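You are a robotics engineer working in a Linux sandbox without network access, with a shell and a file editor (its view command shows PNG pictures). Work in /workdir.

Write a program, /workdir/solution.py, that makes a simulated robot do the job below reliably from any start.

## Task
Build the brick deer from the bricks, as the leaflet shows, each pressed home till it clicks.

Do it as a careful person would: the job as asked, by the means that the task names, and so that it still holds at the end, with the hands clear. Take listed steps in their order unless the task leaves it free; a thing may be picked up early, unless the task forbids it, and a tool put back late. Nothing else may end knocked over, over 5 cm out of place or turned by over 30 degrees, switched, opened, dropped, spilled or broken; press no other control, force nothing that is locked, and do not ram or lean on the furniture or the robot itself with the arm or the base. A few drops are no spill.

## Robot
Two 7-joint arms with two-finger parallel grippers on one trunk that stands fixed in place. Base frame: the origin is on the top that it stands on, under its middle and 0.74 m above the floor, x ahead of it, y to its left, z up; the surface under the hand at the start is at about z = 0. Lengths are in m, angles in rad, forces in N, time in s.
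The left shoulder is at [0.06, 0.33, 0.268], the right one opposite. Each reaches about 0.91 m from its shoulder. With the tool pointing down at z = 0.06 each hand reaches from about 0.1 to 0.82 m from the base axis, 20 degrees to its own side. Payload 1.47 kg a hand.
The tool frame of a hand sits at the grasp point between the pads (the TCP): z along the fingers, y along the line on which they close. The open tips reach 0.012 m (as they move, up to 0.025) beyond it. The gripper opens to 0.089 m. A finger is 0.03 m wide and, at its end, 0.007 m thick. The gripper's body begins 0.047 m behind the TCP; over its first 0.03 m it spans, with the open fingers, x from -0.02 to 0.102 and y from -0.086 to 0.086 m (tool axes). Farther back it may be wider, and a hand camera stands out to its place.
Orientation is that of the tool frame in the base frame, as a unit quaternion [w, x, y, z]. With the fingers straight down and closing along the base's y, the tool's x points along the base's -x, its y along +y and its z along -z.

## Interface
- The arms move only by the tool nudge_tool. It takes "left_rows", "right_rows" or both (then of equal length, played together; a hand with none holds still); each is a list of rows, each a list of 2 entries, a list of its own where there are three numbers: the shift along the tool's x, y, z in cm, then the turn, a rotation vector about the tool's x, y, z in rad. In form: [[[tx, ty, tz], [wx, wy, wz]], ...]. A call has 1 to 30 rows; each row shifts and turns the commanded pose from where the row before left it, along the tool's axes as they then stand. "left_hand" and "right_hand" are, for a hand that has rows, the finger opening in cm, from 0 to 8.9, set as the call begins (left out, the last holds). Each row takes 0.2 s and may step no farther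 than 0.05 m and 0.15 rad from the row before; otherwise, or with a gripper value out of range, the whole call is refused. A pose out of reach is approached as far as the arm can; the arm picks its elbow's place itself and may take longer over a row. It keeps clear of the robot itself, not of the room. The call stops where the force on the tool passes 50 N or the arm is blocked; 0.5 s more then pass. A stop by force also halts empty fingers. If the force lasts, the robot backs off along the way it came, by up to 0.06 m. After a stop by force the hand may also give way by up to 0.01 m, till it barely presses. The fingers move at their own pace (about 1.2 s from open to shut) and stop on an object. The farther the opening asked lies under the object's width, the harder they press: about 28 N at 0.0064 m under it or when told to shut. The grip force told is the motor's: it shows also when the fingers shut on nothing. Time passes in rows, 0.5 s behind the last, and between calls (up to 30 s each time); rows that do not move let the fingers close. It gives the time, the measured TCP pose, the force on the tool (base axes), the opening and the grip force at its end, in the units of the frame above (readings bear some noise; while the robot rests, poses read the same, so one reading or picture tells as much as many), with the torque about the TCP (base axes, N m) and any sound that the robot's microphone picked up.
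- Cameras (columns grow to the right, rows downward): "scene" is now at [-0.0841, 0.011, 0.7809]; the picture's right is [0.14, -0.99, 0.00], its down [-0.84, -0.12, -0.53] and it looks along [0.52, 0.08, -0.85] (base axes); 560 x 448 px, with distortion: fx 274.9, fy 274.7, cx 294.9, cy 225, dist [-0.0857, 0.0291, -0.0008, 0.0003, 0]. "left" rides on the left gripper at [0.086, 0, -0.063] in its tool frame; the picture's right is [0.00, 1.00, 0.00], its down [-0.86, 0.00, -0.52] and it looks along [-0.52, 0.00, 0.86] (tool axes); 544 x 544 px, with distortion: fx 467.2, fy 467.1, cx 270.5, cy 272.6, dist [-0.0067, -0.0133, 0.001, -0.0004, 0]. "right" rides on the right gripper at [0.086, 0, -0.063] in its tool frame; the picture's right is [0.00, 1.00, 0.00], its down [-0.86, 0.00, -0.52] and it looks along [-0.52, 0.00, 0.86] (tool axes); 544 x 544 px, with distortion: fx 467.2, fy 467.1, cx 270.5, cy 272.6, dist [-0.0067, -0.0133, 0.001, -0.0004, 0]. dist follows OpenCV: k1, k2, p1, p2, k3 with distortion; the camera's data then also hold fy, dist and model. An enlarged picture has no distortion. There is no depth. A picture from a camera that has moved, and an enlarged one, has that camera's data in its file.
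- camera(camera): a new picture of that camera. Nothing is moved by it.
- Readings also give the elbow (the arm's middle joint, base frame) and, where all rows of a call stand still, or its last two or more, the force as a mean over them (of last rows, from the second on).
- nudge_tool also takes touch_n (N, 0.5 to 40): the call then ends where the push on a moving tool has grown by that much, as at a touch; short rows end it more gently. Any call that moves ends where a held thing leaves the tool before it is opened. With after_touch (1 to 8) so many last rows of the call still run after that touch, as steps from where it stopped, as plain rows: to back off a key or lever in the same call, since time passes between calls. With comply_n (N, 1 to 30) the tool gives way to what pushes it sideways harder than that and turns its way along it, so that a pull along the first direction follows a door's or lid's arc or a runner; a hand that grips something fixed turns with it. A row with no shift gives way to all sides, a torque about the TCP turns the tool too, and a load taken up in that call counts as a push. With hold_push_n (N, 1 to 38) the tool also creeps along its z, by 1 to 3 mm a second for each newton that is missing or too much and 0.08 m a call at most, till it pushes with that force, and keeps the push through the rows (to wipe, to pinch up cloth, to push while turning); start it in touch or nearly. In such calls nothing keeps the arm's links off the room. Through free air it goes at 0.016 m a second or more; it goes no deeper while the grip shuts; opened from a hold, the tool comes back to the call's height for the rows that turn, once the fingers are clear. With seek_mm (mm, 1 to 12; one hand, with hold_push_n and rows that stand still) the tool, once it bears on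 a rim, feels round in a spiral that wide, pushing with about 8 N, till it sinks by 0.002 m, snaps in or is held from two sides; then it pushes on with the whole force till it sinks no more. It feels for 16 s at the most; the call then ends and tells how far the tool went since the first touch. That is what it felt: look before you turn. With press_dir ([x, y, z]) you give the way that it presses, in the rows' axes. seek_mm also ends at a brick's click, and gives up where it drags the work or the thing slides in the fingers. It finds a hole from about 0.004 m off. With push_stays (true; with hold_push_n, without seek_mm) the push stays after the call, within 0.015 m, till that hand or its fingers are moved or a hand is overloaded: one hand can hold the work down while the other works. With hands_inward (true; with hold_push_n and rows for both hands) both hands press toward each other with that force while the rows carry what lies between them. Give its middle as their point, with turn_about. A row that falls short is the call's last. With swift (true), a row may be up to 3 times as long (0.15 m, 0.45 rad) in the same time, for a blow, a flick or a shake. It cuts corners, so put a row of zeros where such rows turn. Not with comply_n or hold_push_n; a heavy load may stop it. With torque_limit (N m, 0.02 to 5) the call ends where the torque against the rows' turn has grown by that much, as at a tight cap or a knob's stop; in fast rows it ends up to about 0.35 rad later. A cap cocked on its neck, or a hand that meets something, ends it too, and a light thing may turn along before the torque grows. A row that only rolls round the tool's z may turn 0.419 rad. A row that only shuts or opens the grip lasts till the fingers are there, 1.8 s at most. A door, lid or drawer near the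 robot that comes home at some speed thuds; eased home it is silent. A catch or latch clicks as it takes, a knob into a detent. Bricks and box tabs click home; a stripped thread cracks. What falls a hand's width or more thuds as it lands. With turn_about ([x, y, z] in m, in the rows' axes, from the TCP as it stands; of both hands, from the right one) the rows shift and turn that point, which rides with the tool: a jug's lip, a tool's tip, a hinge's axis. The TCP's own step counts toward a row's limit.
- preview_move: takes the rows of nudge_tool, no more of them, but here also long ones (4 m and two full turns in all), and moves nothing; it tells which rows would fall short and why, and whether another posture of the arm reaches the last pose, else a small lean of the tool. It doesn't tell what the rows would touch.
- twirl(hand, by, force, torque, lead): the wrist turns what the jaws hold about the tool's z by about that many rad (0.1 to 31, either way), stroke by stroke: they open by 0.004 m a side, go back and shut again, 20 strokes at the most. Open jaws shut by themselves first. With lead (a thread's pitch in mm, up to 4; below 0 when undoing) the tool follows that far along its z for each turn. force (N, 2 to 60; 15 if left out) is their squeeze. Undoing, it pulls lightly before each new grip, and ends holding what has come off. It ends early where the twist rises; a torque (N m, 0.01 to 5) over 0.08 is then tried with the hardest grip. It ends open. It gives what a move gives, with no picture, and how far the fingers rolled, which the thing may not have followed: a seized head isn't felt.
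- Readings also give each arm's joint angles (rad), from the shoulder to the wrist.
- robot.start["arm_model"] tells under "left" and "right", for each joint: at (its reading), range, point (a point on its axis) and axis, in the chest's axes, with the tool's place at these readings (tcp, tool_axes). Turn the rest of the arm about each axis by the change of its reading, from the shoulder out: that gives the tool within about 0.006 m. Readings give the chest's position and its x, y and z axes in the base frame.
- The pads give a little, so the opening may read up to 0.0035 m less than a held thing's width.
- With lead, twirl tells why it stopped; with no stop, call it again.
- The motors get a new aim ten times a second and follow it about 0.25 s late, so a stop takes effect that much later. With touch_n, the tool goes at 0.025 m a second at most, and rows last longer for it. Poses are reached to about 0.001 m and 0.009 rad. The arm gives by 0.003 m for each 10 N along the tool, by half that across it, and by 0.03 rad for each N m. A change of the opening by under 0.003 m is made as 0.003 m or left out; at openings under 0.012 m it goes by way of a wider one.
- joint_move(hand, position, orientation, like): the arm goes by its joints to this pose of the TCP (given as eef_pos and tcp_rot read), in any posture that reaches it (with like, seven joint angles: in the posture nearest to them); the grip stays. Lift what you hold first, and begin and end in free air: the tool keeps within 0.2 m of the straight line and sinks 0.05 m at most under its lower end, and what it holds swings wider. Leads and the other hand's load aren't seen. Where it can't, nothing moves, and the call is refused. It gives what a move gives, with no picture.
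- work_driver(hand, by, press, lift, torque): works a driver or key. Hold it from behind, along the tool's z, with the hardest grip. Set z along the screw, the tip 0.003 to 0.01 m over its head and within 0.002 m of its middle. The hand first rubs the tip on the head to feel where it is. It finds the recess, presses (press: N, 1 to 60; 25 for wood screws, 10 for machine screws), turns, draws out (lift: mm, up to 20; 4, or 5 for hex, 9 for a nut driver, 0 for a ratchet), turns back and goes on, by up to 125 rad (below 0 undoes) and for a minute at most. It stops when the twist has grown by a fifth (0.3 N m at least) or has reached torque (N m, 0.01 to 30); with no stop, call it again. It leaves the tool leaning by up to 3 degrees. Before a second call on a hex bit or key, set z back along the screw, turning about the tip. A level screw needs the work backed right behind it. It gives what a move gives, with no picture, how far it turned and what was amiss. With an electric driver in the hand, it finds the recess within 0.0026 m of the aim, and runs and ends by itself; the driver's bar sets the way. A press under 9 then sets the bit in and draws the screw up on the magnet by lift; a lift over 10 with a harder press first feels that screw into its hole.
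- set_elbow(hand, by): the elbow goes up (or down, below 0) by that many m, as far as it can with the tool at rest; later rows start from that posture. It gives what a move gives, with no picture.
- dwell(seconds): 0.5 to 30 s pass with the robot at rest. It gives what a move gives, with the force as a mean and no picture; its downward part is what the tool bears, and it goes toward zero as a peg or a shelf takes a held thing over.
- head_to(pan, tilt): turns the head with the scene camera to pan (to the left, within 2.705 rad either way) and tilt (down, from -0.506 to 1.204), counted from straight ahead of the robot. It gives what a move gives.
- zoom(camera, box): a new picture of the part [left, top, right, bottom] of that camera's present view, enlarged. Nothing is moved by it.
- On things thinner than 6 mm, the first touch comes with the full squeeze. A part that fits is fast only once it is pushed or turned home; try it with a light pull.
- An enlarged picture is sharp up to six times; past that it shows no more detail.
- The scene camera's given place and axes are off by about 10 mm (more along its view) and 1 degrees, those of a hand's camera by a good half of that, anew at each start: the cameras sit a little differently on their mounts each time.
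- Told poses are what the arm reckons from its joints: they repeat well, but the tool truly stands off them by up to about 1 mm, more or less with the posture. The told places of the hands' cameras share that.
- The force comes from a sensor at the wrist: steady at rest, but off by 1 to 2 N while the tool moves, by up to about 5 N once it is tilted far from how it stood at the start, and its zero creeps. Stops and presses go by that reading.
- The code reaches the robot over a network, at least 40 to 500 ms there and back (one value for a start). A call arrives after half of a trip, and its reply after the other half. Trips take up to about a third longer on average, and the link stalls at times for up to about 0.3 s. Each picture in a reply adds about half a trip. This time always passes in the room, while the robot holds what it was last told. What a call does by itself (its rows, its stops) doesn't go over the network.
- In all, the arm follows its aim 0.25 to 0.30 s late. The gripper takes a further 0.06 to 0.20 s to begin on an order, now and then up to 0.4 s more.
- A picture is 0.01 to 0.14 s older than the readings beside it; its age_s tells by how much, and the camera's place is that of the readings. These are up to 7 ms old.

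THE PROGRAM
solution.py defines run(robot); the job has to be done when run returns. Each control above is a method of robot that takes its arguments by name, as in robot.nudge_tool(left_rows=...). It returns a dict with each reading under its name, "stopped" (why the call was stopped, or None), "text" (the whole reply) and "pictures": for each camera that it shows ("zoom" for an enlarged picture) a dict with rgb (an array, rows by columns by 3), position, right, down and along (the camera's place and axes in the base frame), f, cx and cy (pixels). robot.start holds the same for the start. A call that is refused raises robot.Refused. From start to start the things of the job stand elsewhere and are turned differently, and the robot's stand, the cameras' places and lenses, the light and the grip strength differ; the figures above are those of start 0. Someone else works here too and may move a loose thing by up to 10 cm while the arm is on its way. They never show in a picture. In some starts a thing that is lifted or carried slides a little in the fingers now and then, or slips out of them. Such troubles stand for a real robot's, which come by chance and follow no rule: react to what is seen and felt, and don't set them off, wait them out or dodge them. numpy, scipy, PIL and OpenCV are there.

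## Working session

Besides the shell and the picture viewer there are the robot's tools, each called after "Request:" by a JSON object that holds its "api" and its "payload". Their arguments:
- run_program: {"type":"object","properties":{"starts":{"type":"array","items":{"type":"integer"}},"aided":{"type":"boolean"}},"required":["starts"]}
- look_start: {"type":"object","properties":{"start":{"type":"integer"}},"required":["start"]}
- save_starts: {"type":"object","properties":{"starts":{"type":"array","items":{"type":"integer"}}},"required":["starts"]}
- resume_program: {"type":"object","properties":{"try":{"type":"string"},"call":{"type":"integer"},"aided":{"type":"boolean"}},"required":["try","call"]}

Start 0 reads:
time: 0.0
left_eef_pos: [0.3755, 0.2695, 0.3092]
left_tcp_rot: [0.0, 0.001, 1.0, 0.0]
left_wrist_force: [0.0, 0.0, 0.0]
left_ft_torque: [0.0, 0.0, 0.0]
left_gripper_width: 0.0889
left_grip_force: 0.0
left_joint angles: [1.204, -0.787, -0.703, 2.276, -0.476, 1.524, -2.456]
left_elbow: [0.0268, 0.5101, 0.5029]
right_eef_pos: [0.4416, -0.1378, 0.2886]
right_tcp_rot: [0.0, 0.0, 1.0, 0.0]
right_wrist_force: [0.0, 0.0, 0.0]
right_ft_torque: [0.0, 0.0, 0.0]
right_gripper_width: 0.0889
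right_grip_force: 0.1
right_joint angles: [1.456, -0.286, -0.88, 2.046, -0.229, 1.288, -2.482]
right_elbow: [0.0939, -0.3849, 0.5588]
chest position: [-0.0001, -0.0, 0.2682]
chest axes: [[1.0, -0.0002, 0.0], [0.0002, 1.0, 0.0], [0.0, 0.0, 1.0]]
head pan, tilt: [0.143, 1.014]
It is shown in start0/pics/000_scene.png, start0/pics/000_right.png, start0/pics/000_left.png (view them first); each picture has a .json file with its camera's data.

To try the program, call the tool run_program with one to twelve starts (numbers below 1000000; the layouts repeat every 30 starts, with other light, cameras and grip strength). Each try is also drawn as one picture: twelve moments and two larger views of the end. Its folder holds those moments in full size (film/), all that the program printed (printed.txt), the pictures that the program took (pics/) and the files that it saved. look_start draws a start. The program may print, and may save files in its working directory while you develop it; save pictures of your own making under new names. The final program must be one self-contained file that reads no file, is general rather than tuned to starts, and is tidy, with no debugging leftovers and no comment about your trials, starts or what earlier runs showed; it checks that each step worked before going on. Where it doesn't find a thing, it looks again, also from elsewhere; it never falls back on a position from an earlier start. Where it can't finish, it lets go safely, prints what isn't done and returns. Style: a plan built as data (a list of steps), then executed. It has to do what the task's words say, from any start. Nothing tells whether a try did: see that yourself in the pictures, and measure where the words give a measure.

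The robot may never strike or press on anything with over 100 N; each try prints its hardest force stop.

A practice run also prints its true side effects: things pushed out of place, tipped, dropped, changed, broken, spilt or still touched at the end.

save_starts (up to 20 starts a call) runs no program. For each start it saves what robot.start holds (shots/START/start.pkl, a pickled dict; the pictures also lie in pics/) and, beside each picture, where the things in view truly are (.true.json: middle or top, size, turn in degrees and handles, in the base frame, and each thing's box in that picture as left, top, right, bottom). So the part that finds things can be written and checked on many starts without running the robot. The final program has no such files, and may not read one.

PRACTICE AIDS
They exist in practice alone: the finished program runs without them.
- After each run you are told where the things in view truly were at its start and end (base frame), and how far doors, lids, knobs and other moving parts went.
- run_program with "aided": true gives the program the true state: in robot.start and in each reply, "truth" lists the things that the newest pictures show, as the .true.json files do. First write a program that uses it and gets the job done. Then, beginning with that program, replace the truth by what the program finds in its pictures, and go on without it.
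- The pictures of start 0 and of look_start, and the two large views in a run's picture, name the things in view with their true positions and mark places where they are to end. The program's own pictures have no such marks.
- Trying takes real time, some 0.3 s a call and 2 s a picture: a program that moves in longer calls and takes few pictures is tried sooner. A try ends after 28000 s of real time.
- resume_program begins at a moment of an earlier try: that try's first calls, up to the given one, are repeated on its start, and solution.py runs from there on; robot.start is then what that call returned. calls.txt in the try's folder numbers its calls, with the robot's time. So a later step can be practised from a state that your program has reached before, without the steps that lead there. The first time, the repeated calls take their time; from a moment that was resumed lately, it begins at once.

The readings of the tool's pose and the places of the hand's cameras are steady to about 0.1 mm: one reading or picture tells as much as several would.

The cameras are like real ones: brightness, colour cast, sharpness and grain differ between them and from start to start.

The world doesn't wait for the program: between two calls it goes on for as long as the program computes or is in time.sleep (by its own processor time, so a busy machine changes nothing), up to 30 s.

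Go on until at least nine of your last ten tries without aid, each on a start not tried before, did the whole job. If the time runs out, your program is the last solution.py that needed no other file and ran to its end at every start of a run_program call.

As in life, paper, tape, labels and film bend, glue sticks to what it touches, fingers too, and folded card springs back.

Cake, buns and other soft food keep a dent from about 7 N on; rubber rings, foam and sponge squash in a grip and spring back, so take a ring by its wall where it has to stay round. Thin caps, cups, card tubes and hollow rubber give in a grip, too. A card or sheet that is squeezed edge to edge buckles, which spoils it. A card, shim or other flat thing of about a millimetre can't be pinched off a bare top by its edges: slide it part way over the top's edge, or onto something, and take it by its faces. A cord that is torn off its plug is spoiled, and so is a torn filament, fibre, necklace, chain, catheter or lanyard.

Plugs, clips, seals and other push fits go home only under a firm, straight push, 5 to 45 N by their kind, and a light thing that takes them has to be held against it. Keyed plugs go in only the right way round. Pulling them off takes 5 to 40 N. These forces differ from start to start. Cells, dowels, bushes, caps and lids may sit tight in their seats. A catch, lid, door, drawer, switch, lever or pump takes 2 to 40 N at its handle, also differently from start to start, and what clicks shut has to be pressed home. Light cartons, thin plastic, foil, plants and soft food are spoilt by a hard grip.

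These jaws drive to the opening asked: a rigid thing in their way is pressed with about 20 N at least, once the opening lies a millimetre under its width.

```bash
cd /workdir; ls -laR . | head -50; cat start0/pics/*.json; nproc; free -g; python3 -c "import cv2, scipy, numpy, sys; print(cv2.__version__, scipy.__version__, numpy.__version__, sys.version)"
```

```text
.:
total 16
drwxr-xr-x  4 agent agent 4096 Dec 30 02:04 .
drwxr-xr-x 22 root  root  4096 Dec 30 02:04 ..
drwxr-xr-x  2 agent agent 4096 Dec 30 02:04 pics
drwxr-xr-x  3 agent agent 4096 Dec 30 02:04 start0

./pics:
total 8
drwxr-xr-x 2 agent agent 4096 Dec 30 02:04 .
drwxr-xr-x 4 agent agent 4096 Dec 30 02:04 ..

./start0:
total 12
drwxr-xr-x 3 agent agent 4096 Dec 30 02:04 .
drwxr-xr-x 4 agent agent 4096 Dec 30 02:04 ..
drwxr-xr-x 2 agent agent 4096 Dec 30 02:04 pics

./start0/pics:
total 1208
drwxr-xr-x 2 agent agent   4096 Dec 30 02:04 .
drwxr-xr-x 3 agent agent   4096 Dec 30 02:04 ..
-rw-r--r-- 1 agent agent    275 Jan  1  1970 000_left.json
-rw-r--r-- 1 agent agent 414809 Jan  1  1970 000_left.png
-rw-r--r-- 1 agent agent    275 Jan  1  1970 000_right.json
-rw-r--r-- 1 agent agent 424567 Jan  1  1970 000_right.png
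-rw-r--r-- 1 agent agent    277 Jan  1  1970 000_scene.json
-rw-r--r-- 1 agent agent 372208 Jan  1  1970 000_scene.png
{"position": [0.289, 0.2692, 0.3719], "right": [0.0011, 1.0, -0.0007], "down": [0.8557, -0.0006, 0.5176], "along": [0.5176, -0.0011, -0.8557], "f": 467.2, "cx": 270.5, "cy": 272.6, "fy": 467.1, "dist": [-0.0067, -0.0133, 0.001, -0.0004, 0], "model": "radial", "age_s": 0.116}{"position": [0.3563, -0.1367, 0.3521], "right": [-0.0004, 1.0, -0.0007], "down": [0.8555, 0.0006, 0.5178], "along": [0.5178, -0.0003, -0.8555], "f": 467.2, "cx": 270.5, "cy": 272.6, "fy": 467.1, "dist": [-0.0067, -0.0133, 0.001, -0.0004, 0], "model": "radial", "age_s": 0.1}{"position": [-0.0841, 0.011, 0.7809], "right": [0.1426, -0.9898, 0.0], "down": [-0.8404, -0.1211, -0.5282], "along": [0.5228, 0.0753, -0.8491], "f": 274.9, "cx": 294.9, "cy": 225.0, "fy": 274.7, "dist": [-0.0857, 0.0291, -0.0008, 0.0003, 0], "model": "radial", "age_s": 0.108}2
               total        used        free      shared  buff/cache   available
Mem:               3           0           3           0           0           3
Swap:              0           0           0
4.12.0 1.16.1 2.3.5 3.13.15 (main, Aug  5 2026, 12:25:43) [GCC 15.3.0]
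```

View /workdir/start0/pics/000_scene.png

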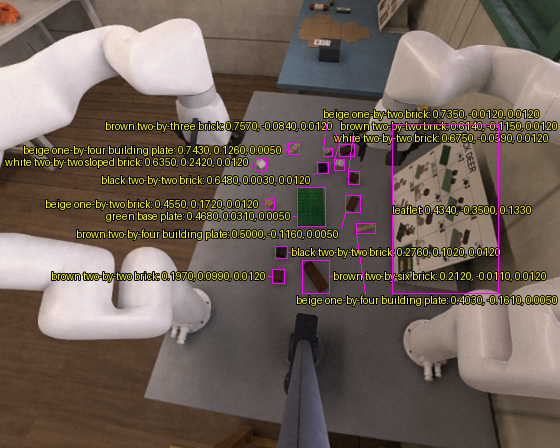

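View /workdir/start0/pics/000_right.png

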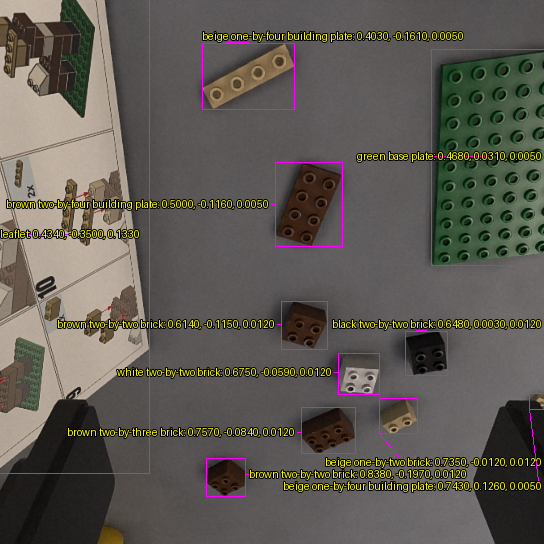

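View /workdir/start0/pics/000_left.png

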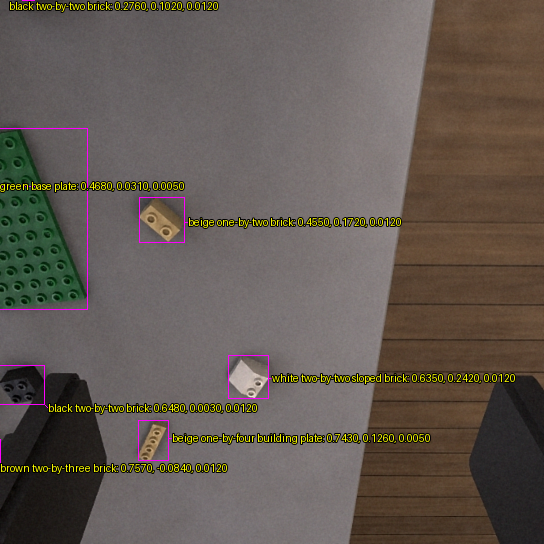

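Request:
{"api": "save_starts", "payload": {"starts": [0,1,2,3,4,5,6,7,8,9,10,11,12,13,14,15,16,17,18,19]}}

```text
shots/0: start.pkl, pics/000_scene.true.json, pics/000_right.true.json, pics/000_left.true.json
shots/1: start.pkl, pics/000_scene.true.json, pics/000_right.true.json, pics/000_left.true.json
shots/2: start.pkl, pics/000_scene.true.json, pics/000_right.true.json, pics/000_left.true.json
shots/3: start.pkl, pics/000_scene.true.json, pics/000_right.true.json, pics/000_left.true.json
shots/4: start.pkl, pics/000_scene.true.json, pics/000_right.true.json, pics/000_left.true.json
shots/5: start.pkl, pics/000_scene.true.json, pics/000_right.true.json, pics/000_left.true.json
shots/6: start.pkl, pics/000_scene.true.json, pics/000_right.true.json, pics/000_left.true.json
shots/7: start.pkl, pics/000_scene.true.json, pics/000_right.true.json, pics/000_left.true.json
shots/8: start.pkl, pics/000_scene.true.json, pics/000_right.true.json, pics/000_left.true.json
shots/9: start.pkl, pics/000_scene.true.json, pics/000_right.true.json, pics/000_left.true.json
shots/10: start.pkl, pics/000_scene.true.json, pics/000_right.true.json, pics/000_left.true.json
shots/11: start.pkl, pics/000_scene.true.json, pics/000_right.true.json, pics/000_left.true.json
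shots/12: start.pkl, pics/000_scene.true.json, pics/000_right.true.json, pics/000_left.true.json
shots/13: start.pkl, pics/000_scene.true.json, pics/000_right.true.json, pics/000_left.true.json
shots/14: start.pkl, pics/000_scene.true.json, pics/000_right.true.json, pics/000_left.true.json
shots/15: start.pkl, pics/000_scene.true.json, pics/000_right.true.json, pics/000_left.true.json
shots/16: start.pkl, pics/000_scene.true.json, pics/000_right.true.json, pics/000_left.true.json
shots/17: start.pkl, pics/000_scene.true.json, pics/000_right.true.json, pics/000_left.true.json
shots/18: start.pkl, pics/000_scene.true.json, pics/000_right.true.json, pics/000_left.true.json
shots/19: start.pkl, pics/000_scene.true.json, pics/000_right.true.json, pics/000_left.true.json
```

Request:
{"api": "look_start", "payload": {"start": 1}}

```text
time: 0.0
left_eef_pos: [0.3692, 0.1314, 0.3101]
left_tcp_rot: [0.001, 0.0, 1.0, -0.001]
left_wrist_force: [0.0, 0.0, 0.0]
left_ft_torque: [0.0, 0.0, 0.0]
left_gripper_width: 0.0887
left_grip_force: 0.2
left_joint angles: [1.07, -0.421, -0.408, 2.178, -0.168, 1.354, -2.412]
left_elbow: [0.0421, 0.406, 0.5549]
right_eef_pos: [0.3657, -0.1413, 0.3262]
right_tcp_rot: [0.001, 0.0, 1.0, 0.0]
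right_wrist_force: [0.0, 0.0, 0.0]
right_ft_torque: [0.0, 0.0, 0.0]
right_gripper_width: 0.0887
right_grip_force: 0.0
right_joint angles: [0.808, -0.419, -0.204, 2.157, -0.086, 1.395, -2.505]
right_elbow: [0.018, -0.3899, 0.557]
chest position: [0.0001, -0.0001, 0.2679]
chest axes: [[1.0, 0.0, 0.0], [0.0, 1.0, 0.0], [0.0, 0.0, 1.0]]
head pan, tilt: [0.164, 1.0]
pictures: runs/002_start1/pics/000_scene.png, runs/002_start1/pics/000_right.png, runs/002_start1/pics/000_left.png
```

```bash
cd /workdir; ls shots/0 shots/0/pics; cat shots/0/pics/000_scene.true.json; echo; python3 -c "
import pickle
s=pickle.load(open('shots/0/start.pkl','rb'))
for k,v in s.items():
    if k=='pictures':
        for kk,vv in v.items(): print(kk,{a:(b if a!='rgb' else (b.shape,b.dtype)) for a,b in vv.items()})
    else: print(k,repr(v))
"
```

```text
shots/0:
pics
start.pkl

shots/0/pics:
000_left.json
000_left.png
000_left.true.json
000_right.json
000_right.png
000_right.true.json
000_scene.json
000_scene.png
000_scene.true.json
{"time_s": 0.0, "things": [{"name": "green base plate", "centre": [0.468, 0.031, 0.005], "size": [0.16, 0.096, 0.011], "yaw": 8.0, "tilt": 0, "foot_top_z": [0.0, 0.011], "box": [297, 187, 325, 226]}, {"name": "black two-by-two brick", "centre": [0.276, 0.102, 0.012], "size": [0.032, 0.032, 0.023], "yaw": -90.0, "tilt": 0, "foot_top_z": [0.0, 0.023], "box": [275, 246, 287, 258]}, {"name": "black two-by-two brick", "centre": [0.648, 0.003, 0.012], "size": [0.032, 0.032, 0.023], "yaw": 15.0, "tilt": 0, "foot_top_z": [0.0, 0.023], "box": [317, 162, 328, 173]}, {"name": "brown two-by-two brick", "centre": [0.197, 0.099, 0.012], "size": [0.032, 0.032, 0.023], "yaw": -179.0, "tilt": 0, "foot_top_z": [0.0, 0.023], "box": [272, 269, 284, 283]}, {"name": "brown two-by-two brick",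 "centre": [0.838, -0.197, 0.012], "size": [0.032, 0.032, 0.023], "yaw": 128.0, "tilt": 0, "foot_top_z": [0.0, 0.023]}, {"name": "brown two-by-six brick", "centre": [0.212, -0.011, 0.012], "size": [0.096, 0.032, 0.023], "yaw": 40.0, "tilt": 0, "foot_top_z": [0.0, 0.023], "box": [302, 260, 329, 293]}, {"name": "white two-by-two sloped brick", "centre": [0.635, 0.242, 0.012], "size": [0.032, 0.032, 0.023], "yaw": -117.0, "tilt": 0, "foot_top_z": [0.0, 0.023], "box": [255, 158, 266, 170]}, {"name": "white two-by-two brick", "centre": [0.675, -0.059, 0.012], "size": [0.032, 0.032, 0.023], "yaw": -5.0, "tilt": 0, "foot_top_z": [0.0, 0.023], "box": [334, 159, 344, 170]}, {"name": "brown two-by-two brick", "centre": [0.614, -0.115, 0.012], "size": [0.032, 0.032, 0.023], "yaw": -20.0, "tilt": 0, "foot_top_z": [0.0, 0.023], "box": [348, 171, 359, 184]}, {"name": "brown two-by-three brick", "centre": [0.757, -0.084, 0.012], "size": [0.048, 0.032, 0.023], "yaw": -57.0, "tilt": 0, "foot_top_z": [0.0, 0.023], "box": [339, 144, 354, 156]}, {"name": "brown two-by-four building plate", "centre": [0.5, -0.116, 0.005], "size": [0.064, 0.032, 0.011], "yaw": -19.0, "tilt": 0, "foot_top_z": [0.0, 0.011], "box": [345, 195, 360, 212]}, {"name": "beige one-by-two brick", "centre": [0.735, -0.012, 0.012], "size": [0.032, 0.016, 0.023], "yaw": -51.0, "tilt": 0, "foot_top_z": [0.0, 0.023], "box": [323, 148, 332, 156]}, {"name": "beige one-by-two brick", "centre": [0.455, 0.172, 0.012], "size": [0.032, 0.016, 0.023], "yaw": 44.0, "tilt": 0, "foot_top_z": [0.0, 0.023], "box": [265, 198, 274, 209]}, {"name": "beige one-by-four building plate", "centre": [0.403, -0.161, 0.005], "size": [0.064, 0.016, 0.011], "yaw": 116.0, "tilt": 0, "foot_top_z": [0.0, 0.011], "box": [356, 223, 375, 233]}, {"name": "beige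 one-by-four building plate", "centre": [0.743, 0.126, 0.005], "size": [0.064, 0.016, 0.011], "yaw": -24.0, "tilt": 0, "foot_top_z": [0.0, 0.011], "box": [288, 143, 299, 154]}, {"name": "leaflet", "centre": [0.434, -0.35, 0.133], "size": [0.42, 0.193, 0.265], "yaw": 178.0, "tilt": 0, "foot_top_z": [0.0, 0.265], "box": [392, 124, 498, 293]}]}
stopped None
text 'time: 0.0\nleft_eef_pos: [0.3755, 0.2695, 0.3092]\nleft_tcp_rot: [0.0, 0.001, 1.0, 0.0]\nleft_wrist_force: [0.0, 0.0, 0.0]\nleft_ft_torque: [0.0, 0.0, 0.0]\nleft_gripper_width: 0.0889\nleft_grip_force: 0.0\nleft_joint angles: [1.204, -0.787, -0.703, 2.276, -0.476, 1.524, -2.456]\nleft_elbow: [0.0268, 0.5101, 0.5029]\nright_eef_pos: [0.4416, -0.1378, 0.2886]\nright_tcp_rot: [0.0, 0.0, 1.0, 0.0]\nright_wrist_force: [0.0, 0.0, 0.0]\nright_ft_torque: [0.0, 0.0, 0.0]\nright_gripper_width: 0.0889\nright_grip_force: 0.1\nright_joint angles: [1.456, -0.286, -0.88, 2.046, -0.229, 1.288, -2.482]\nright_elbow: [0.0939, -0.3849, 0.5588]\nchest position: [-0.0001, -0.0, 0.2682]\nchest axes: [[1.0, -0.0002, 0.0], [0.0002, 1.0, 0.0], [0.0, 0.0, 1.0]]\nhead pan, tilt: [0.143, 1.014]'
time 0.0
left_eef_pos [0.3755, 0.2695, 0.3092]
left_tcp_rot [0.0, 0.001, 1.0, 0.0]
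left_wrist_force [0.0, 0.0, 0.0]
left_ft_torque [0.0, 0.0, 0.0]
left_gripper_width 0.0889
left_grip_force 0.0
left_joint angles [1.204, -0.787, -0.703, 2.276, -0.476, 1.524, -2.456]
left_elbow [0.0268, 0.5101, 0.5029]
right_eef_pos [0.4416, -0.1378, 0.2886]
right_tcp_rot [0.0, 0.0, 1.0, 0.0]
right_wrist_force [0.0, 0.0, 0.0]
right_ft_torque [0.0, 0.0, 0.0]
right_gripper_width 0.0889
right_grip_force 0.1
right_joint angles [1.456, -0.286, -0.88, 2.046, -0.229, 1.288, -2.482]
right_elbow [0.0939, -0.3849, 0.5588]
chest position [-0.0001, -0.0, 0.2682]
chest axes [[1.0, -0.0002, 0.0], [0.0002, 1.0, 0.0], [0.0, 0.0, 1.0]]
head pan, tilt [0.143, 1.014]
scene {'position': array([-0.0841,  0.011 ,  0.7809]), 'right': array([ 0.1426, -0.9898,  0.    ]), 'down': array([-0.8404, -0.1211, -0.5282]), 'along': array([ 0.5228,  0.0753, -0.8491]), 'f': 274.9, 'cx': 294.9, 'cy': 225.0, 'fy': 274.7, 'dist': array([-0.0857,  0.0291, -0.0008,  0.0003,  0.    ]), 'model': 'radial', 'age_s': 0.108, 'rgb': ((448, 560, 3), dtype('uint8'))}
right {'position': array([ 0.3563, -0.1367,  0.3521]), 'right': array([-4.e-04,  1.e+00, -7.e-04]), 'down': array([8.555e-01, 6.000e-04, 5.178e-01]), 'along': array([ 5.178e-01, -3.000e-04, -8.555e-01]), 'f': 467.2, 'cx': 270.5, 'cy': 272.6, 'fy': 467.1, 'dist': array([-0.0067, -0.0133,  0.001 , -0.0004,  0.    ]), 'model': 'radial', 'age_s': 0.1, 'rgb': ((544, 544, 3), dtype('uint8'))}
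left {'position': array([0.289 , 0.2692, 0.3719]), 'right': array([ 1.1e-03,  1.0e+00, -7.0e-04]), 'down': array([ 8.557e-01, -6.000e-04,  5.176e-01]), 'along': array([ 0.5176, -0.0011, -0.8557]), 'f': 467.2, 'cx': 270.5, 'cy': 272.6, 'fy': 467.1, 'dist': array([-0.0067, -0.0133,  0.001 , -0.0004,  0.    ]), 'model': 'radial', 'age_s': 0.116, 'rgb': ((544, 544, 3), dtype('uint8'))}
arm_model {'left': {'at': [1.2034, -0.78732, -0.70407, 2.27643, -0.47665, 1.52437, -2.45515], 'range': [[-3.05433, 3.05433], [-2.02458, 2.05949], [-3.05433, 3.05433], [-0.05236, 3.15905], [-3.05433, 3.05433], [-1.65806, 3.10669], [-3.05433, 3.05433]], 'point': [[0.06, 0.33, 0.0], [0.06, 0.33, 0.0], [-0.0146, 0.5237, 0.2068], [0.0273, 0.5096, 0.2352], [0.3167, 0.3179, 0.288], [0.3167, 0.3179, 0.288], [0.3754, 0.2697, 0.191]], 'axis': [[0.0, 0.0, -1.0], [0.9333, 0.3592, 0.0], [0.2545, -0.6612, -0.7057], [0.5473, 0.7001, -0.4586], [-0.7719, 0.634, 0.0465], [0.6347, 0.7728, -0.0003], [0.0003, 0.0002, 1.0]], 'slides': [False, False, False, False, False, False, False], 'tcp': [0.3754, 0.2696, 0.0412], 'tool_axes': [[-1.0, 0.0011, 0.0003], [0.0011, 1.0, -0.0002], [-0.0003, -0.0002, -1.0]]}, 'right': {'at': [1.45473, -0.28571, -0.88052, 2.04622, -0.22829, 1.2877, -2.48221], 'range': [[-3.05433, 3.05433], [-2.02458, 2.05949], [-3.05433, 3.05433], [-0.05236, 3.15905], [-3.05433, 3.05433], [-1.65806, 3.10669], [-3.05433, 3.05433]], 'point': [[0.06, -0.33, 0.0], [0.06, -0.33, 0.0], [0.0504, -0.412, 0.2812], [0.0944, -0.3848, 0.2906], [0.3817, -0.1843, 0.2673], [0.3817, -0.1843, 0.2673], [0.4417, -0.1377, 0.1703]], 'axis': [[0.0, 0.0, 1.0], [-0.9933, 0.1157, 0.0], [-0.0326, -0.28, 0.9595], [-0.5469, 0.8085, 0.2173], [0.7587, 0.5884, -0.2795], [-0.6128, 0.7902, 0.0001], [-0.0002, -0.0001, -1.0]], 'slides':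 [False, False, False, False, False, False, False], 'tcp': [0.4417, -0.1377, 0.0205], 'tool_axes': [[-1.0, -0.0002, 0.0002], [-0.0002, 1.0, -0.0001], [-0.0002, -0.0001, -1.0]]}}
```

View /workdir/runs/002_start1/pics/000_scene.png

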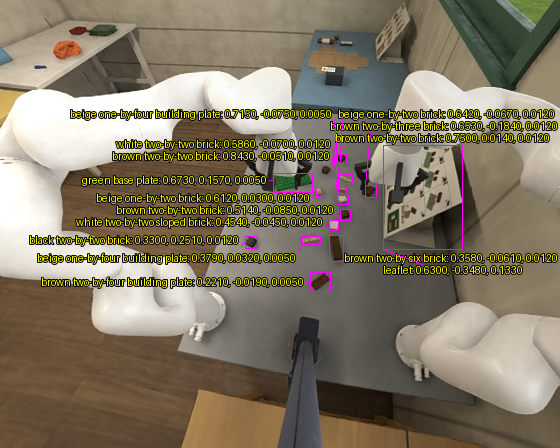

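Request:
{"api": "save_starts", "payload": {"starts": [20,21,22,23,24,25,26,27,28,29]}}

```text
shots/20: start.pkl, pics/000_scene.true.json, pics/000_right.true.json, pics/000_left.true.json
shots/21: start.pkl, pics/000_scene.true.json, pics/000_right.true.json, pics/000_left.true.json
shots/22: start.pkl, pics/000_scene.true.json, pics/000_right.true.json, pics/000_left.true.json
shots/23: start.pkl, pics/000_scene.true.json, pics/000_right.true.json, pics/000_left.true.json
shots/24: start.pkl, pics/000_scene.true.json, pics/000_right.true.json, pics/000_left.true.json
shots/25: start.pkl, pics/000_scene.true.json, pics/000_right.true.json, pics/000_left.true.json
shots/26: start.pkl, pics/000_scene.true.json, pics/000_right.true.json, pics/000_left.true.json
shots/27: start.pkl, pics/000_scene.true.json, pics/000_right.true.json, pics/000_left.true.json
shots/28: start.pkl, pics/000_scene.true.json, pics/000_right.true.json, pics/000_left.true.json
shots/29: start.pkl, pics/000_scene.true.json, pics/000_right.true.json, pics/000_left.true.json
```

```bash
cd /workdir; cat > tab.py <<'E'
import json,glob,collections
for s in range(30):
    th={}
    for c in ['scene','left','right']:
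        d=json.load(open(f'shots/{s}/pics/000_{c}.true.json'))
        for t in d['things']:
            th[(t['name'],tuple(t['centre']))]=t
    print('== start',s,len(th))
    print('; '.join(f"{t['name'].replace('-by-','x').replace('building ','').replace('two','2').replace('one','1').replace('four','4').replace('three','3').replace('six','6')} {t['centre'][0]:.2f},{t['centre'][1]:.2f},{t['yaw']:.0f}"+(f" tilt{t['tilt']}" if t['tilt'] else '')+(str(t['size']) if 'base' in t['name'] or 'leaf' in t['name'] else '') for t in sorted(th.values(),key=lambda t:t['name'])))
E
python3 tab.py
```

```text
== start 0 16
beige 1x4 plate 0.40,-0.16,116; beige 1x4 plate 0.74,0.13,-24; beige 1x2 brick 0.73,-0.01,-51; beige 1x2 brick 0.46,0.17,44; black 2x2 brick 0.28,0.10,-90; black 2x2 brick 0.65,0.00,15; brown 2x4 plate 0.50,-0.12,-19; brown 2x6 brick 0.21,-0.01,40; brown 2x3 brick 0.76,-0.08,-57; brown 2x2 brick 0.20,0.10,-179; brown 2x2 brick 0.84,-0.20,128; brown 2x2 brick 0.61,-0.12,-20; green base plate 0.47,0.03,8[0.16, 0.096, 0.011]; leaflet 0.43,-0.35,178[0.42, 0.193, 0.265]; white 2x2 brick 0.68,-0.06,-5; white 2x2 sloped brick 0.64,0.24,-117
== start 1 16
beige 1x4 plate 0.38,0.03,-68; beige 1x4 plate 0.71,-0.07,66; beige 1x2 brick 0.64,-0.07,-94; beige 1x2 brick 0.61,0.03,15; black 2x2 brick 0.33,0.25,72; black 2x2 brick 0.80,0.15,112; brown 2x4 plate 0.22,-0.02,-43; brown 2x6 brick 0.36,-0.06,-166; brown 2x3 brick 0.65,-0.18,148; brown 2x2 brick 0.51,-0.09,27; brown 2x2 brick 0.84,-0.05,58; brown 2x2 brick 0.75,0.01,67; green base plate 0.67,0.16,-64[0.16, 0.096, 0.011]; leaflet 0.63,-0.35,176[0.42, 0.193, 0.265]; white 2x2 brick 0.59,-0.07,119; white 2x2 sloped brick 0.45,-0.04,-179
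== start 2 16
beige 1x4 plate 0.66,-0.00,-48; beige 1x4 plate 0.11,0.16,67; beige 1x2 brick 0.21,0.19,115; beige 1x2 brick 0.59,-0.15,-52; black 2x2 brick 0.77,-0.13,-64; black 2x2 brick 0.36,0.13,-140; brown 2x4 plate 0.32,-0.04,-71; brown 2x6 brick 0.56,0.03,-28; brown 2x3 brick 0.20,-0.24,-138; brown 2x2 brick 0.44,0.08,16; brown 2x2 brick 0.29,0.05,71; brown 2x2 brick 0.16,0.02,-167; green base plate 0.38,-0.16,-158[0.16, 0.096, 0.011]; leaflet 0.39,0.34,2[0.42, 0.193, 0.265]; white 2x2 brick 0.40,0.01,-173; white 2x2 sloped brick 0.34,0.07,85
== start 3 16
beige 1x4 plate 0.61,0.15,95; beige 1x4 plate 0.59,-0.11,-62; beige 1x2 brick 0.81,-0.14,-142; beige 1x2 brick 0.42,0.04,155; black 2x2 brick 0.31,-0.11,91; black 2x2 brick 0.71,-0.02,-150; brown 2x4 plate 0.32,0.07,48; brown 2x6 brick 0.12,0.10,101; brown 2x3 brick 0.73,-0.18,-4; brown 2x2 brick 0.35,0.26,-179; brown 2x2 brick 0.67,-0.09,144; brown 2x2 brick 0.69,0.20,92; green base plate 0.52,0.06,95[0.16, 0.096, 0.011]; leaflet 0.55,-0.34,-179[0.42, 0.193, 0.265]; white 2x2 brick 0.40,-0.18,-128; white 2x2 sloped brick 0.50,-0.13,57
== start 4 16
beige 1x4 plate 0.23,0.19,-84; beige 1x4 plate 0.41,0.11,175; beige 1x2 brick 0.76,0.06,-19; beige 1x2 brick 0.48,0.06,7; black 2x2 brick 0.34,-0.01,7; black 2x2 brick 0.74,-0.20,52; brown 2x4 plate 0.44,0.16,-2; brown 2x6 brick 0.15,-0.07,-31; brown 2x3 brick 0.69,0.12,67; brown 2x2 brick 0.32,-0.19,83; brown 2x2 brick 0.66,-0.18,-133; brown 2x2 brick 0.74,0.00,24; green base plate 0.55,-0.07,83[0.16, 0.096, 0.011]; leaflet 0.46,-0.34,-174[0.42, 0.193, 0.265]; white 2x2 brick 0.71,0.21,-167; white 2x2 sloped brick 0.77,-0.08,-33
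== start 5 16
beige 1x4 plate 0.62,-0.11,147; beige 1x4 plate 0.18,-0.10,66; beige 1x2 brick 0.10,-0.04,-118; beige 1x2 brick 0.61,-0.18,17; black 2x2 brick 0.40,-0.04,-20; black 2x2 brick 0.36,0.04,156; brown 2x4 plate 0.24,0.13,-126; brown 2x6 brick 0.78,-0.00,-15; brown 2x3 brick 0.29,-0.08,-135; brown 2x2 brick 0.42,0.09,-169; brown 2x2 brick 0.25,0.05,79; brown 2x2 brick 0.40,0.17,-75; green base plate 0.48,-0.17,59[0.16, 0.096, 0.011]; leaflet 0.42,0.34,-1[0.42, 0.193, 0.265]; white 2x2 brick 0.16,0.17,127; white 2x2 sloped brick 0.61,-0.00,-36
== start 6 16
beige 1x4 plate 0.52,-0.19,-142; beige 1x4 plate 0.47,-0.11,-73; beige 1x2 brick 0.34,-0.17,47; beige 1x2 brick 0.59,-0.25,50; black 2x2 brick 0.45,0.10,-164; black 2x2 brick 0.20,-0.24,140; brown 2x4 plate 0.79,-0.02,-45; brown 2x6 brick 0.69,-0.02,126; brown 2x3 brick 0.30,0.13,35; brown 2x2 brick 0.60,-0.06,-86; brown 2x2 brick 0.11,0.19,-21; brown 2x2 brick 0.16,-0.09,99; green base plate 0.45,0.01,-2[0.16, 0.096, 0.011]; leaflet 0.42,0.30,-3[0.42, 0.193, 0.265]; white 2x2 brick 0.31,0.05,-19; white 2x2 sloped brick 0.02,-0.12,-102
== start 7 16
beige 1x4 plate 0.46,-0.20,7; beige 1x4 plate 0.27,0.01,29; beige 1x2 brick 0.17,-0.18,177; beige 1x2 brick 0.52,-0.17,125; black 2x2 brick 0.48,0.13,50; black 2x2 brick 0.00,0.17,94; brown 2x4 plate 0.61,-0.02,-141; brown 2x6 brick 0.64,0.13,94; brown 2x3 brick 0.15,0.21,50; brown 2x2 brick 0.55,0.08,-90; brown 2x2 brick 0.12,-0.23,-144; brown 2x2 brick 0.15,0.09,120; green base plate 0.47,-0.02,-14[0.16, 0.096, 0.011]; leaflet 0.45,0.33,-4[0.42, 0.193, 0.265]; white 2x2 brick 0.29,-0.06,31; white 2x2 sloped brick 0.29,0.08,114
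== start 8 16
beige 1x4 plate 0.18,-0.18,-77; beige 1x4 plate 0.17,0.10,28; beige 1x2 brick 0.44,0.15,-141; beige 1x2 brick 0.12,-0.17,72; black 2x2 brick 0.16,0.04,-156; brown 2x4 plate 0.36,-0.28,90; brown 2x6 brick 0.44,0.06,-83; brown 2x3 brick 0.39,0.35,-43; brown 2x2 brick 0.27,-0.16,-74; brown 2x2 brick 0.18,0.30,139; brown 2x2 brick 0.24,0.32,37; green base plate 0.28,0.04,-88[0.16, 0.096, 0.011]; leaflet 0.63,0.05,-79[0.42, 0.193, 0.265]; plastic cup 0.67,0.53,-90; white 2x2 brick 0.38,0.12,-127; white 2x2 sloped brick 0.54,0.31,-127
== start 9 16
beige 1x4 plate 0.46,-0.32,138; beige 1x4 plate -0.09,-0.15,116; beige 1x2 brick 0.02,0.12,-139; beige 1x2 brick 0.46,-0.26,-164; black 2x2 brick 0.42,-0.10,166; black 2x2 brick 0.17,-0.12,-48; brown 2x4 plate 0.05,-0.20,-43; brown 2x6 brick 0.39,-0.48,-84; brown 2x3 brick 0.11,0.09,-135; brown 2x2 brick 0.45,-0.37,56; brown 2x2 brick 0.17,0.15,-65; brown 2x2 brick 0.16,-0.01,-36; green base plate 0.29,-0.25,172[0.16, 0.096, 0.011]; leaflet 0.59,-0.04,-42[0.42, 0.193, 0.265]; white 2x2 brick 0.18,0.09,-45; white 2x2 sloped brick 0.06,0.17,110
== start 10 16
beige 1x4 plate 0.47,-0.03,-178; beige 1x4 plate 0.10,0.18,-110; beige 1x2 brick 0.31,0.10,-65; beige 1x2 brick 0.63,-0.16,-8; black 2x2 brick 0.58,0.04,169; black 2x2 brick 0.24,0.01,120; brown 2x4 plate 0.80,-0.14,110; brown 2x6 brick 0.64,0.04,-75; brown 2x3 brick 0.19,0.15,126; brown 2x2 brick 0.71,-0.01,60; brown 2x2 brick 0.48,0.07,-175; brown 2x2 brick 0.40,-0.02,-50; green base plate 0.40,-0.14,-168[0.16, 0.096, 0.011]; leaflet 0.38,0.35,-3[0.42, 0.193, 0.265]; white 2x2 brick 0.09,0.02,-65; white 2x2 sloped brick 0.30,0.01,-14
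== start 11 16
beige 1x4 plate 0.39,-0.02,69; beige 1x4 plate 0.53,0.20,98; beige 1x2 brick 0.64,0.24,-96; beige 1x2 brick 0.20,0.11,31; black 2x2 brick 0.46,0.04,-75; black 2x2 brick 0.77,-0.00,41; brown 2x4 plate 0.37,0.07,-70; brown 2x6 brick 0.63,-0.03,-96; brown 2x3 brick 0.78,-0.08,-6; brown 2x2 brick 0.21,-0.08,143; brown 2x2 brick 0.59,0.14,39; brown 2x2 brick 0.79,0.10,-157; green base plate 0.37,-0.14,16[0.16, 0.096, 0.011]; leaflet 0.48,-0.35,180[0.42, 0.193, 0.265]; white 2x2 brick 0.58,0.21,-121; white 2x2 sloped brick 0.75,-0.19,-152
== start 12 16
beige 1x4 plate 0.11,0.11,160; beige 1x4 plate 0.35,0.29,0; beige 1x2 brick 0.25,0.35,88; beige 1x2 brick 0.28,0.04,-148; black 2x2 brick 0.08,0.18,-46; black 2x2 brick 0.59,0.36,169; brown 2x4 plate 0.41,0.11,-94; brown 2x6 brick 0.37,-0.01,113; brown 2x3 brick 0.49,0.06,115; brown 2x2 brick 0.30,0.21,58; brown 2x2 brick 0.51,0.15,-125; brown 2x2 brick 0.41,0.39,13; green base plate 0.20,-0.08,-22[0.16, 0.096, 0.011]; leaflet 0.51,-0.14,-135[0.42, 0.193, 0.265]; white 2x2 brick 0.19,0.37,-64; white 2x2 sloped brick 0.19,0.12,-39
== start 13 16
beige 1x4 plate 0.47,0.16,96; beige 1x4 plate 0.64,0.19,-158; beige 1x2 brick 0.68,-0.04,-150; beige 1x2 brick 0.49,0.08,12; black 2x2 brick 0.24,0.17,-46; black 2x2 brick 0.77,-0.00,-126; brown 2x4 plate 0.20,-0.04,82; brown 2x6 brick 0.30,-0.08,-36; brown 2x3 brick 0.55,0.02,44; brown 2x2 brick 0.39,0.17,53; brown 2x2 brick 0.72,-0.22,67; brown 2x2 brick 0.68,-0.15,-126; green base plate 0.47,-0.08,-178[0.16, 0.096, 0.011]; leaflet 0.45,-0.34,-172[0.42, 0.193, 0.265]; white 2x2 brick 0.81,-0.09,-123; white 2x2 sloped brick 0.89,-0.20,79
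== start 14 16
beige 1x4 plate 0.28,0.13,-60; beige 1x4 plate 0.60,0.26,-126; beige 1x2 brick 0.30,0.55,65; beige 1x2 brick 0.14,0.14,86; black 2x2 brick 0.03,0.15,167; black 2x2 brick 0.41,0.24,106; brown 2x4 plate 0.28,0.03,143; brown 2x6 brick 0.47,0.16,95; brown 2x3 brick 0.64,0.53,125; brown 2x2 brick 0.15,-0.01,-130; brown 2x2 brick 0.70,0.19,-94; brown 2x2 brick 0.66,0.38,-19; green base plate 0.35,0.33,65[0.16, 0.096, 0.011]; leaflet 0.54,-0.06,-144[0.42, 0.193, 0.265]; white 2x2 brick 0.49,0.30,19; white 2x2 sloped brick 0.35,0.15,123
== start 15 16
beige 1x4 plate 0.40,0.12,-28; beige 1x4 plate 0.37,0.34,140; beige 1x2 brick 0.65,0.46,11; beige 1x2 brick 0.29,-0.01,-36; black 2x2 brick 0.47,0.14,-108; black 2x2 brick 0.68,0.14,113; brown 2x4 plate 0.23,0.06,-144; brown 2x6 brick 0.17,-0.06,106; brown 2x3 brick 0.45,0.34,-34; brown 2x2 brick 0.01,0.19,10; brown 2x2 brick 0.44,0.52,-22; brown 2x2 brick 0.30,0.40,-122; green base plate 0.28,0.23,-130[0.16, 0.096, 0.011]; leaflet 0.50,-0.07,-143[0.42, 0.193, 0.265]; white 2x2 brick 0.56,0.51,-150; white 2x2 sloped brick 0.34,0.07,-57
== start 16 16
beige 1x4 plate 0.37,-0.37,-91; beige 1x4 plate 0.20,-0.10,-13; beige 1x2 brick 0.17,0.04,107; beige 1x2 brick 0.26,-0.20,179; black 2x2 brick 0.29,-0.29,-138; black 2x2 brick 0.42,0.10,-152; brown 2x4 plate 0.17,-0.27,111; brown 2x6 brick 0.43,-0.24,-134; brown 2x3 brick 0.35,0.34,116; brown 2x2 brick 0.47,-0.16,3; brown 2x2 brick 0.16,0.11,142; brown 2x2 brick 0.41,0.02,37; green base plate 0.31,-0.01,98[0.16, 0.096, 0.011]; plastic cup 0.67,0.43,-90; white 2x2 brick 0.35,0.19,84; white 2x2 sloped brick 0.49,0.25,-180
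== start 17 16
beige 1x4 plate 0.65,-0.09,123; beige 1x4 plate 0.09,-0.02,-87; beige 1x2 brick 0.30,0.10,-99; beige 1x2 brick 0.55,-0.12,-45; black 2x2 brick 0.61,0.09,25; black 2x2 brick 0.25,-0.03,17; brown 2x4 plate 0.74,-0.07,-29; brown 2x6 brick 0.68,0.21,-4; brown 2x3 brick 0.02,0.15,-143; brown 2x2 brick 0.42,0.18,-89; brown 2x2 brick 0.22,0.13,-63; brown 2x2 brick 0.16,0.12,170; green base plate 0.40,-0.08,-83[0.16, 0.096, 0.011]; leaflet 0.38,0.34,-7[0.42, 0.193, 0.265]; white 2x2 brick 0.25,-0.13,-46; white 2x2 sloped brick 0.11,-0.18,155
== start 18 16
beige 1x4 plate 0.46,0.14,-11; beige 1x4 plate 0.46,0.44,-56; beige 1x2 brick 0.41,0.33,153; beige 1x2 brick 0.18,0.23,-19; black 2x2 brick 0.33,-0.03,-147; black 2x2 brick 0.60,0.34,-57; brown 2x4 plate 0.41,0.22,-95; brown 2x6 brick 0.07,0.14,-137; brown 2x3 brick 0.54,0.55,140; brown 2x2 brick 0.27,0.12,-158; brown 2x2 brick 0.59,0.49,-129; brown 2x2 brick 0.33,0.16,-16; green base plate 0.28,0.30,127[0.16, 0.096, 0.011]; leaflet 0.58,-0.02,-137[0.42, 0.193, 0.265]; white 2x2 brick 0.48,0.36,-15; white 2x2 sloped brick 0.55,0.24,143
== start 19 16
beige 1x4 plate 0.04,0.20,-134; beige 1x4 plate 0.46,0.43,73; beige 1x2 brick 0.56,0.18,43; beige 1x2 brick 0.21,-0.05,7; black 2x2 brick 0.35,0.15,-27; black 2x2 brick 0.32,0.54,-3; brown 2x4 plate 0.43,0.10,-51; brown 2x6 brick 0.49,0.25,130; brown 2x3 brick 0.58,0.34,115; brown 2x2 brick 0.15,0.16,-144; brown 2x2 brick 0.63,0.39,-50; brown 2x2 brick 0.64,0.22,153; green base plate 0.32,0.37,-137[0.16, 0.096, 0.011]; leaflet 0.55,-0.05,-140[0.42, 0.193, 0.265]; white 2x2 brick 0.28,0.18,-37; white 2x2 sloped brick 0.65,0.48,-29
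== start 20 16
beige 1x4 plate 0.58,0.04,-117; beige 1x4 plate 0.32,0.01,-156; beige 1x2 brick 0.33,-0.19,88; beige 1x2 brick 0.63,-0.12,171; black 2x2 brick 0.65,-0.20,-85; black 2x2 brick 0.30,0.17,-72; brown 2x4 plate 0.57,0.14,97; brown 2x6 brick 0.41,0.17,-93; brown 2x3 brick 0.20,0.14,-170; brown 2x2 brick 0.80,-0.04,131; brown 2x2 brick 0.21,-0.08,51; brown 2x2 brick 0.10,0.09,51; green base plate 0.47,-0.03,-93[0.16, 0.096, 0.011]; leaflet 0.52,0.35,4[0.42, 0.193, 0.265]; white 2x2 brick 0.35,-0.30,96; white 2x2 sloped brick 0.16,-0.16,-172
== start 21 16
beige 1x4 plate 0.42,-0.16,-130; beige 1x4 plate 0.36,0.16,165; beige 1x2 brick 0.32,0.36,124; beige 1x2 brick 0.10,-0.20,29; black 2x2 brick 0.21,0.07,7; black 2x2 brick 0.21,0.14,162; brown 2x4 plate 0.17,-0.10,-143; brown 2x6 brick 0.08,-0.12,91; brown 2x3 brick 0.22,0.24,-153; brown 2x2 brick 0.18,-0.02,-167; brown 2x2 brick 0.09,-0.03,-74; brown 2x2 brick 0.08,0.21,-43; green base plate 0.37,-0.02,80[0.16, 0.096, 0.011]; leaflet 0.58,0.00,-90[0.42, 0.193, 0.265]; white 2x2 brick 0.22,0.39,-91; white 2x2 sloped brick 0.14,0.12,-95
== start 22 16
beige 1x4 plate 0.20,0.00,-82; beige 1x4 plate 0.44,0.38,80; beige 1x2 brick 0.58,0.52,-41; beige 1x2 brick 0.25,0.36,15; black 2x2 brick 0.36,0.30,-22; black 2x2 brick 0.48,0.63,156; brown 2x4 plate 0.19,0.20,116; brown 2x6 brick 0.05,0.12,-41; brown 2x3 brick 0.48,0.49,6; brown 2x2 brick 0.19,-0.14,61; brown 2x2 brick 0.38,0.44,2; brown 2x2 brick 0.51,0.20,-141; green base plate 0.35,0.14,141[0.16, 0.096, 0.011]; leaflet 0.52,-0.03,-136[0.42, 0.193, 0.265]; white 2x2 brick 0.65,0.34,69; white 2x2 sloped brick 0.68,0.27,21
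== start 23 16
beige 1x4 plate 0.42,0.10,93; beige 1x4 plate 0.12,-0.07,-96; beige 1x2 brick 0.22,-0.04,48; beige 1x2 brick 0.63,-0.03,120; black 2x2 brick 0.66,-0.16,127; black 2x2 brick 0.13,-0.14,-98; brown 2x4 plate 0.52,0.12,-73; brown 2x6 brick 0.74,-0.04,-131; brown 2x3 brick 0.50,-0.01,165; brown 2x2 brick 0.62,0.09,-121; brown 2x2 brick 0.33,-0.05,-125; brown 2x2 brick 0.14,0.10,59; green base plate 0.28,0.13,9[0.16, 0.096, 0.011]; leaflet 0.45,0.34,0[0.42, 0.193, 0.265]; white 2x2 brick 0.39,-0.15,29; white 2x2 sloped brick 0.09,0.17,-178
== start 24 16
beige 1x4 plate 0.44,0.05,-8; beige 1x4 plate 0.61,0.01,-26; beige 1x2 brick 0.64,-0.21,50; beige 1x2 brick 0.12,0.08,-133; black 2x2 brick 0.31,-0.06,-51; black 2x2 brick 0.40,0.16,58; brown 2x4 plate 0.32,0.14,132; brown 2x6 brick 0.22,0.18,91; brown 2x3 brick 0.73,-0.00,78; brown 2x2 brick 0.51,0.10,-4; brown 2x2 brick 0.72,0.28,35; brown 2x2 brick 0.72,0.17,-116; green base plate 0.50,-0.08,2[0.16, 0.096, 0.011]; leaflet 0.55,-0.35,-178[0.42, 0.193, 0.265]; white 2x2 brick 0.67,-0.15,-14; white 2x2 sloped brick 0.82,-0.08,41
== start 25 16
beige 1x4 plate 0.13,-0.08,43; beige 1x4 plate 0.47,0.39,10; beige 1x2 brick 0.41,-0.01,107; beige 1x2 brick 0.23,0.07,-157; black 2x2 brick 0.31,-0.20,-99; black 2x2 brick 0.46,0.30,-166; brown 2x4 plate 0.34,-0.07,-65; brown 2x6 brick 0.38,-0.37,116; brown 2x3 brick 0.46,0.08,-47; brown 2x2 brick 0.41,-0.15,-82; brown 2x2 brick 0.29,0.31,-147; brown 2x2 brick 0.30,0.10,85; green base plate 0.24,-0.05,-87[0.16, 0.096, 0.011]; leaflet 0.66,0.02,-90[0.42, 0.193, 0.265]; white 2x2 brick 0.25,0.26,164; white 2x2 sloped brick 0.35,0.04,-95
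== start 26 16
beige 1x4 plate 0.63,0.10,103; beige 1x4 plate 0.12,-0.03,30; beige 1x2 brick 0.14,-0.12,86; beige 1x2 brick 0.35,-0.19,-143; black 2x2 brick 0.56,-0.19,-69; black 2x2 brick 0.37,-0.09,-126; brown 2x4 plate 0.76,-0.12,96; brown 2x6 brick 0.69,0.01,-144; brown 2x3 brick 0.31,0.04,-66; brown 2x2 brick 0.53,0.09,176; brown 2x2 brick 0.19,0.07,-26; brown 2x2 brick 0.23,-0.18,-37; green base plate 0.42,0.10,97[0.16, 0.096, 0.011]; leaflet 0.42,0.35,-1[0.42, 0.193, 0.265]; white 2x2 brick 0.28,0.18,150; white 2x2 sloped brick 0.45,-0.06,42
== start 27 16
beige 1x4 plate 0.43,-0.12,27; beige 1x4 plate 0.41,-0.04,164; beige 1x2 brick 0.34,0.26,39; beige 1x2 brick 0.10,-0.11,92; black 2x2 brick 0.24,-0.14,-8; black 2x2 brick 0.34,0.09,131; brown 2x4 plate 0.28,-0.25,-116; brown 2x6 brick 0.24,-0.34,1; brown 2x3 brick 0.14,0.17,161; brown 2x2 brick 0.39,-0.19,101; brown 2x2 brick 0.45,0.28,176; brown 2x2 brick 0.45,0.11,37; green base plate 0.21,-0.01,87[0.16, 0.096, 0.011]; leaflet 0.65,-0.03,-86[0.42, 0.193, 0.265]; white 2x2 brick 0.49,0.01,78; white 2x2 sloped brick 0.25,0.18,-40
== start 28 16
beige 1x4 plate 0.32,-0.14,-149; beige 1x4 plate 0.47,-0.09,2; beige 1x2 brick 0.65,0.15,-13; beige 1x2 brick 0.28,-0.05,149; black 2x2 brick 0.45,-0.16,117; black 2x2 brick 0.85,-0.05,129; brown 2x4 plate 0.36,-0.07,-15; brown 2x6 brick 0.13,0.15,-154; brown 2x3 brick 0.59,-0.14,83; brown 2x2 brick 0.28,0.01,30; brown 2x2 brick 0.58,0.02,41; brown 2x2 brick 0.70,-0.15,171; green base plate 0.39,0.14,-160[0.16, 0.096, 0.011]; leaflet 0.41,-0.36,-180[0.42, 0.193, 0.265]; white 2x2 brick 0.85,-0.20,-143; white 2x2 sloped brick 0.86,0.02,-137
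== start 29 16
beige 1x4 plate 0.66,-0.13,-18; beige 1x4 plate 0.87,-0.09,119; beige 1x2 brick 0.69,-0.19,-103; beige 1x2 brick 0.66,-0.04,94; black 2x2 brick 0.20,-0.06,20; black 2x2 brick 0.53,0.03,-13; brown 2x4 plate 0.42,-0.14,129; brown 2x6 brick 0.39,0.02,-10; brown 2x3 brick 0.54,0.12,98; brown 2x2 brick 0.35,-0.14,-9; brown 2x2 brick 0.65,0.19,72; brown 2x2 brick 0.82,0.09,56; green base plate 0.54,-0.14,86[0.16, 0.096, 0.011]; leaflet 0.58,-0.36,179[0.42, 0.193, 0.265]; white 2x2 brick 0.73,-0.07,117; white 2x2 sloped brick 0.68,0.04,74
```

```bash
cd /workdir; cat > mont.py <<'E'
import pickle,numpy as np,cv2,sys
for g in range(0,30,6):
    ims=[pickle.load(open(f'shots/{s}/start.pkl','rb'))['pictures']['scene']['rgb'] for s in range(g,g+6)]
    m=np.vstack([np.hstack(ims[:3]),np.hstack(ims[3:])])
    cv2.imwrite(f'/tmp/m{g}.png',m[...,::-1])
E
python3 mont.py
```

```text
(no output)
```

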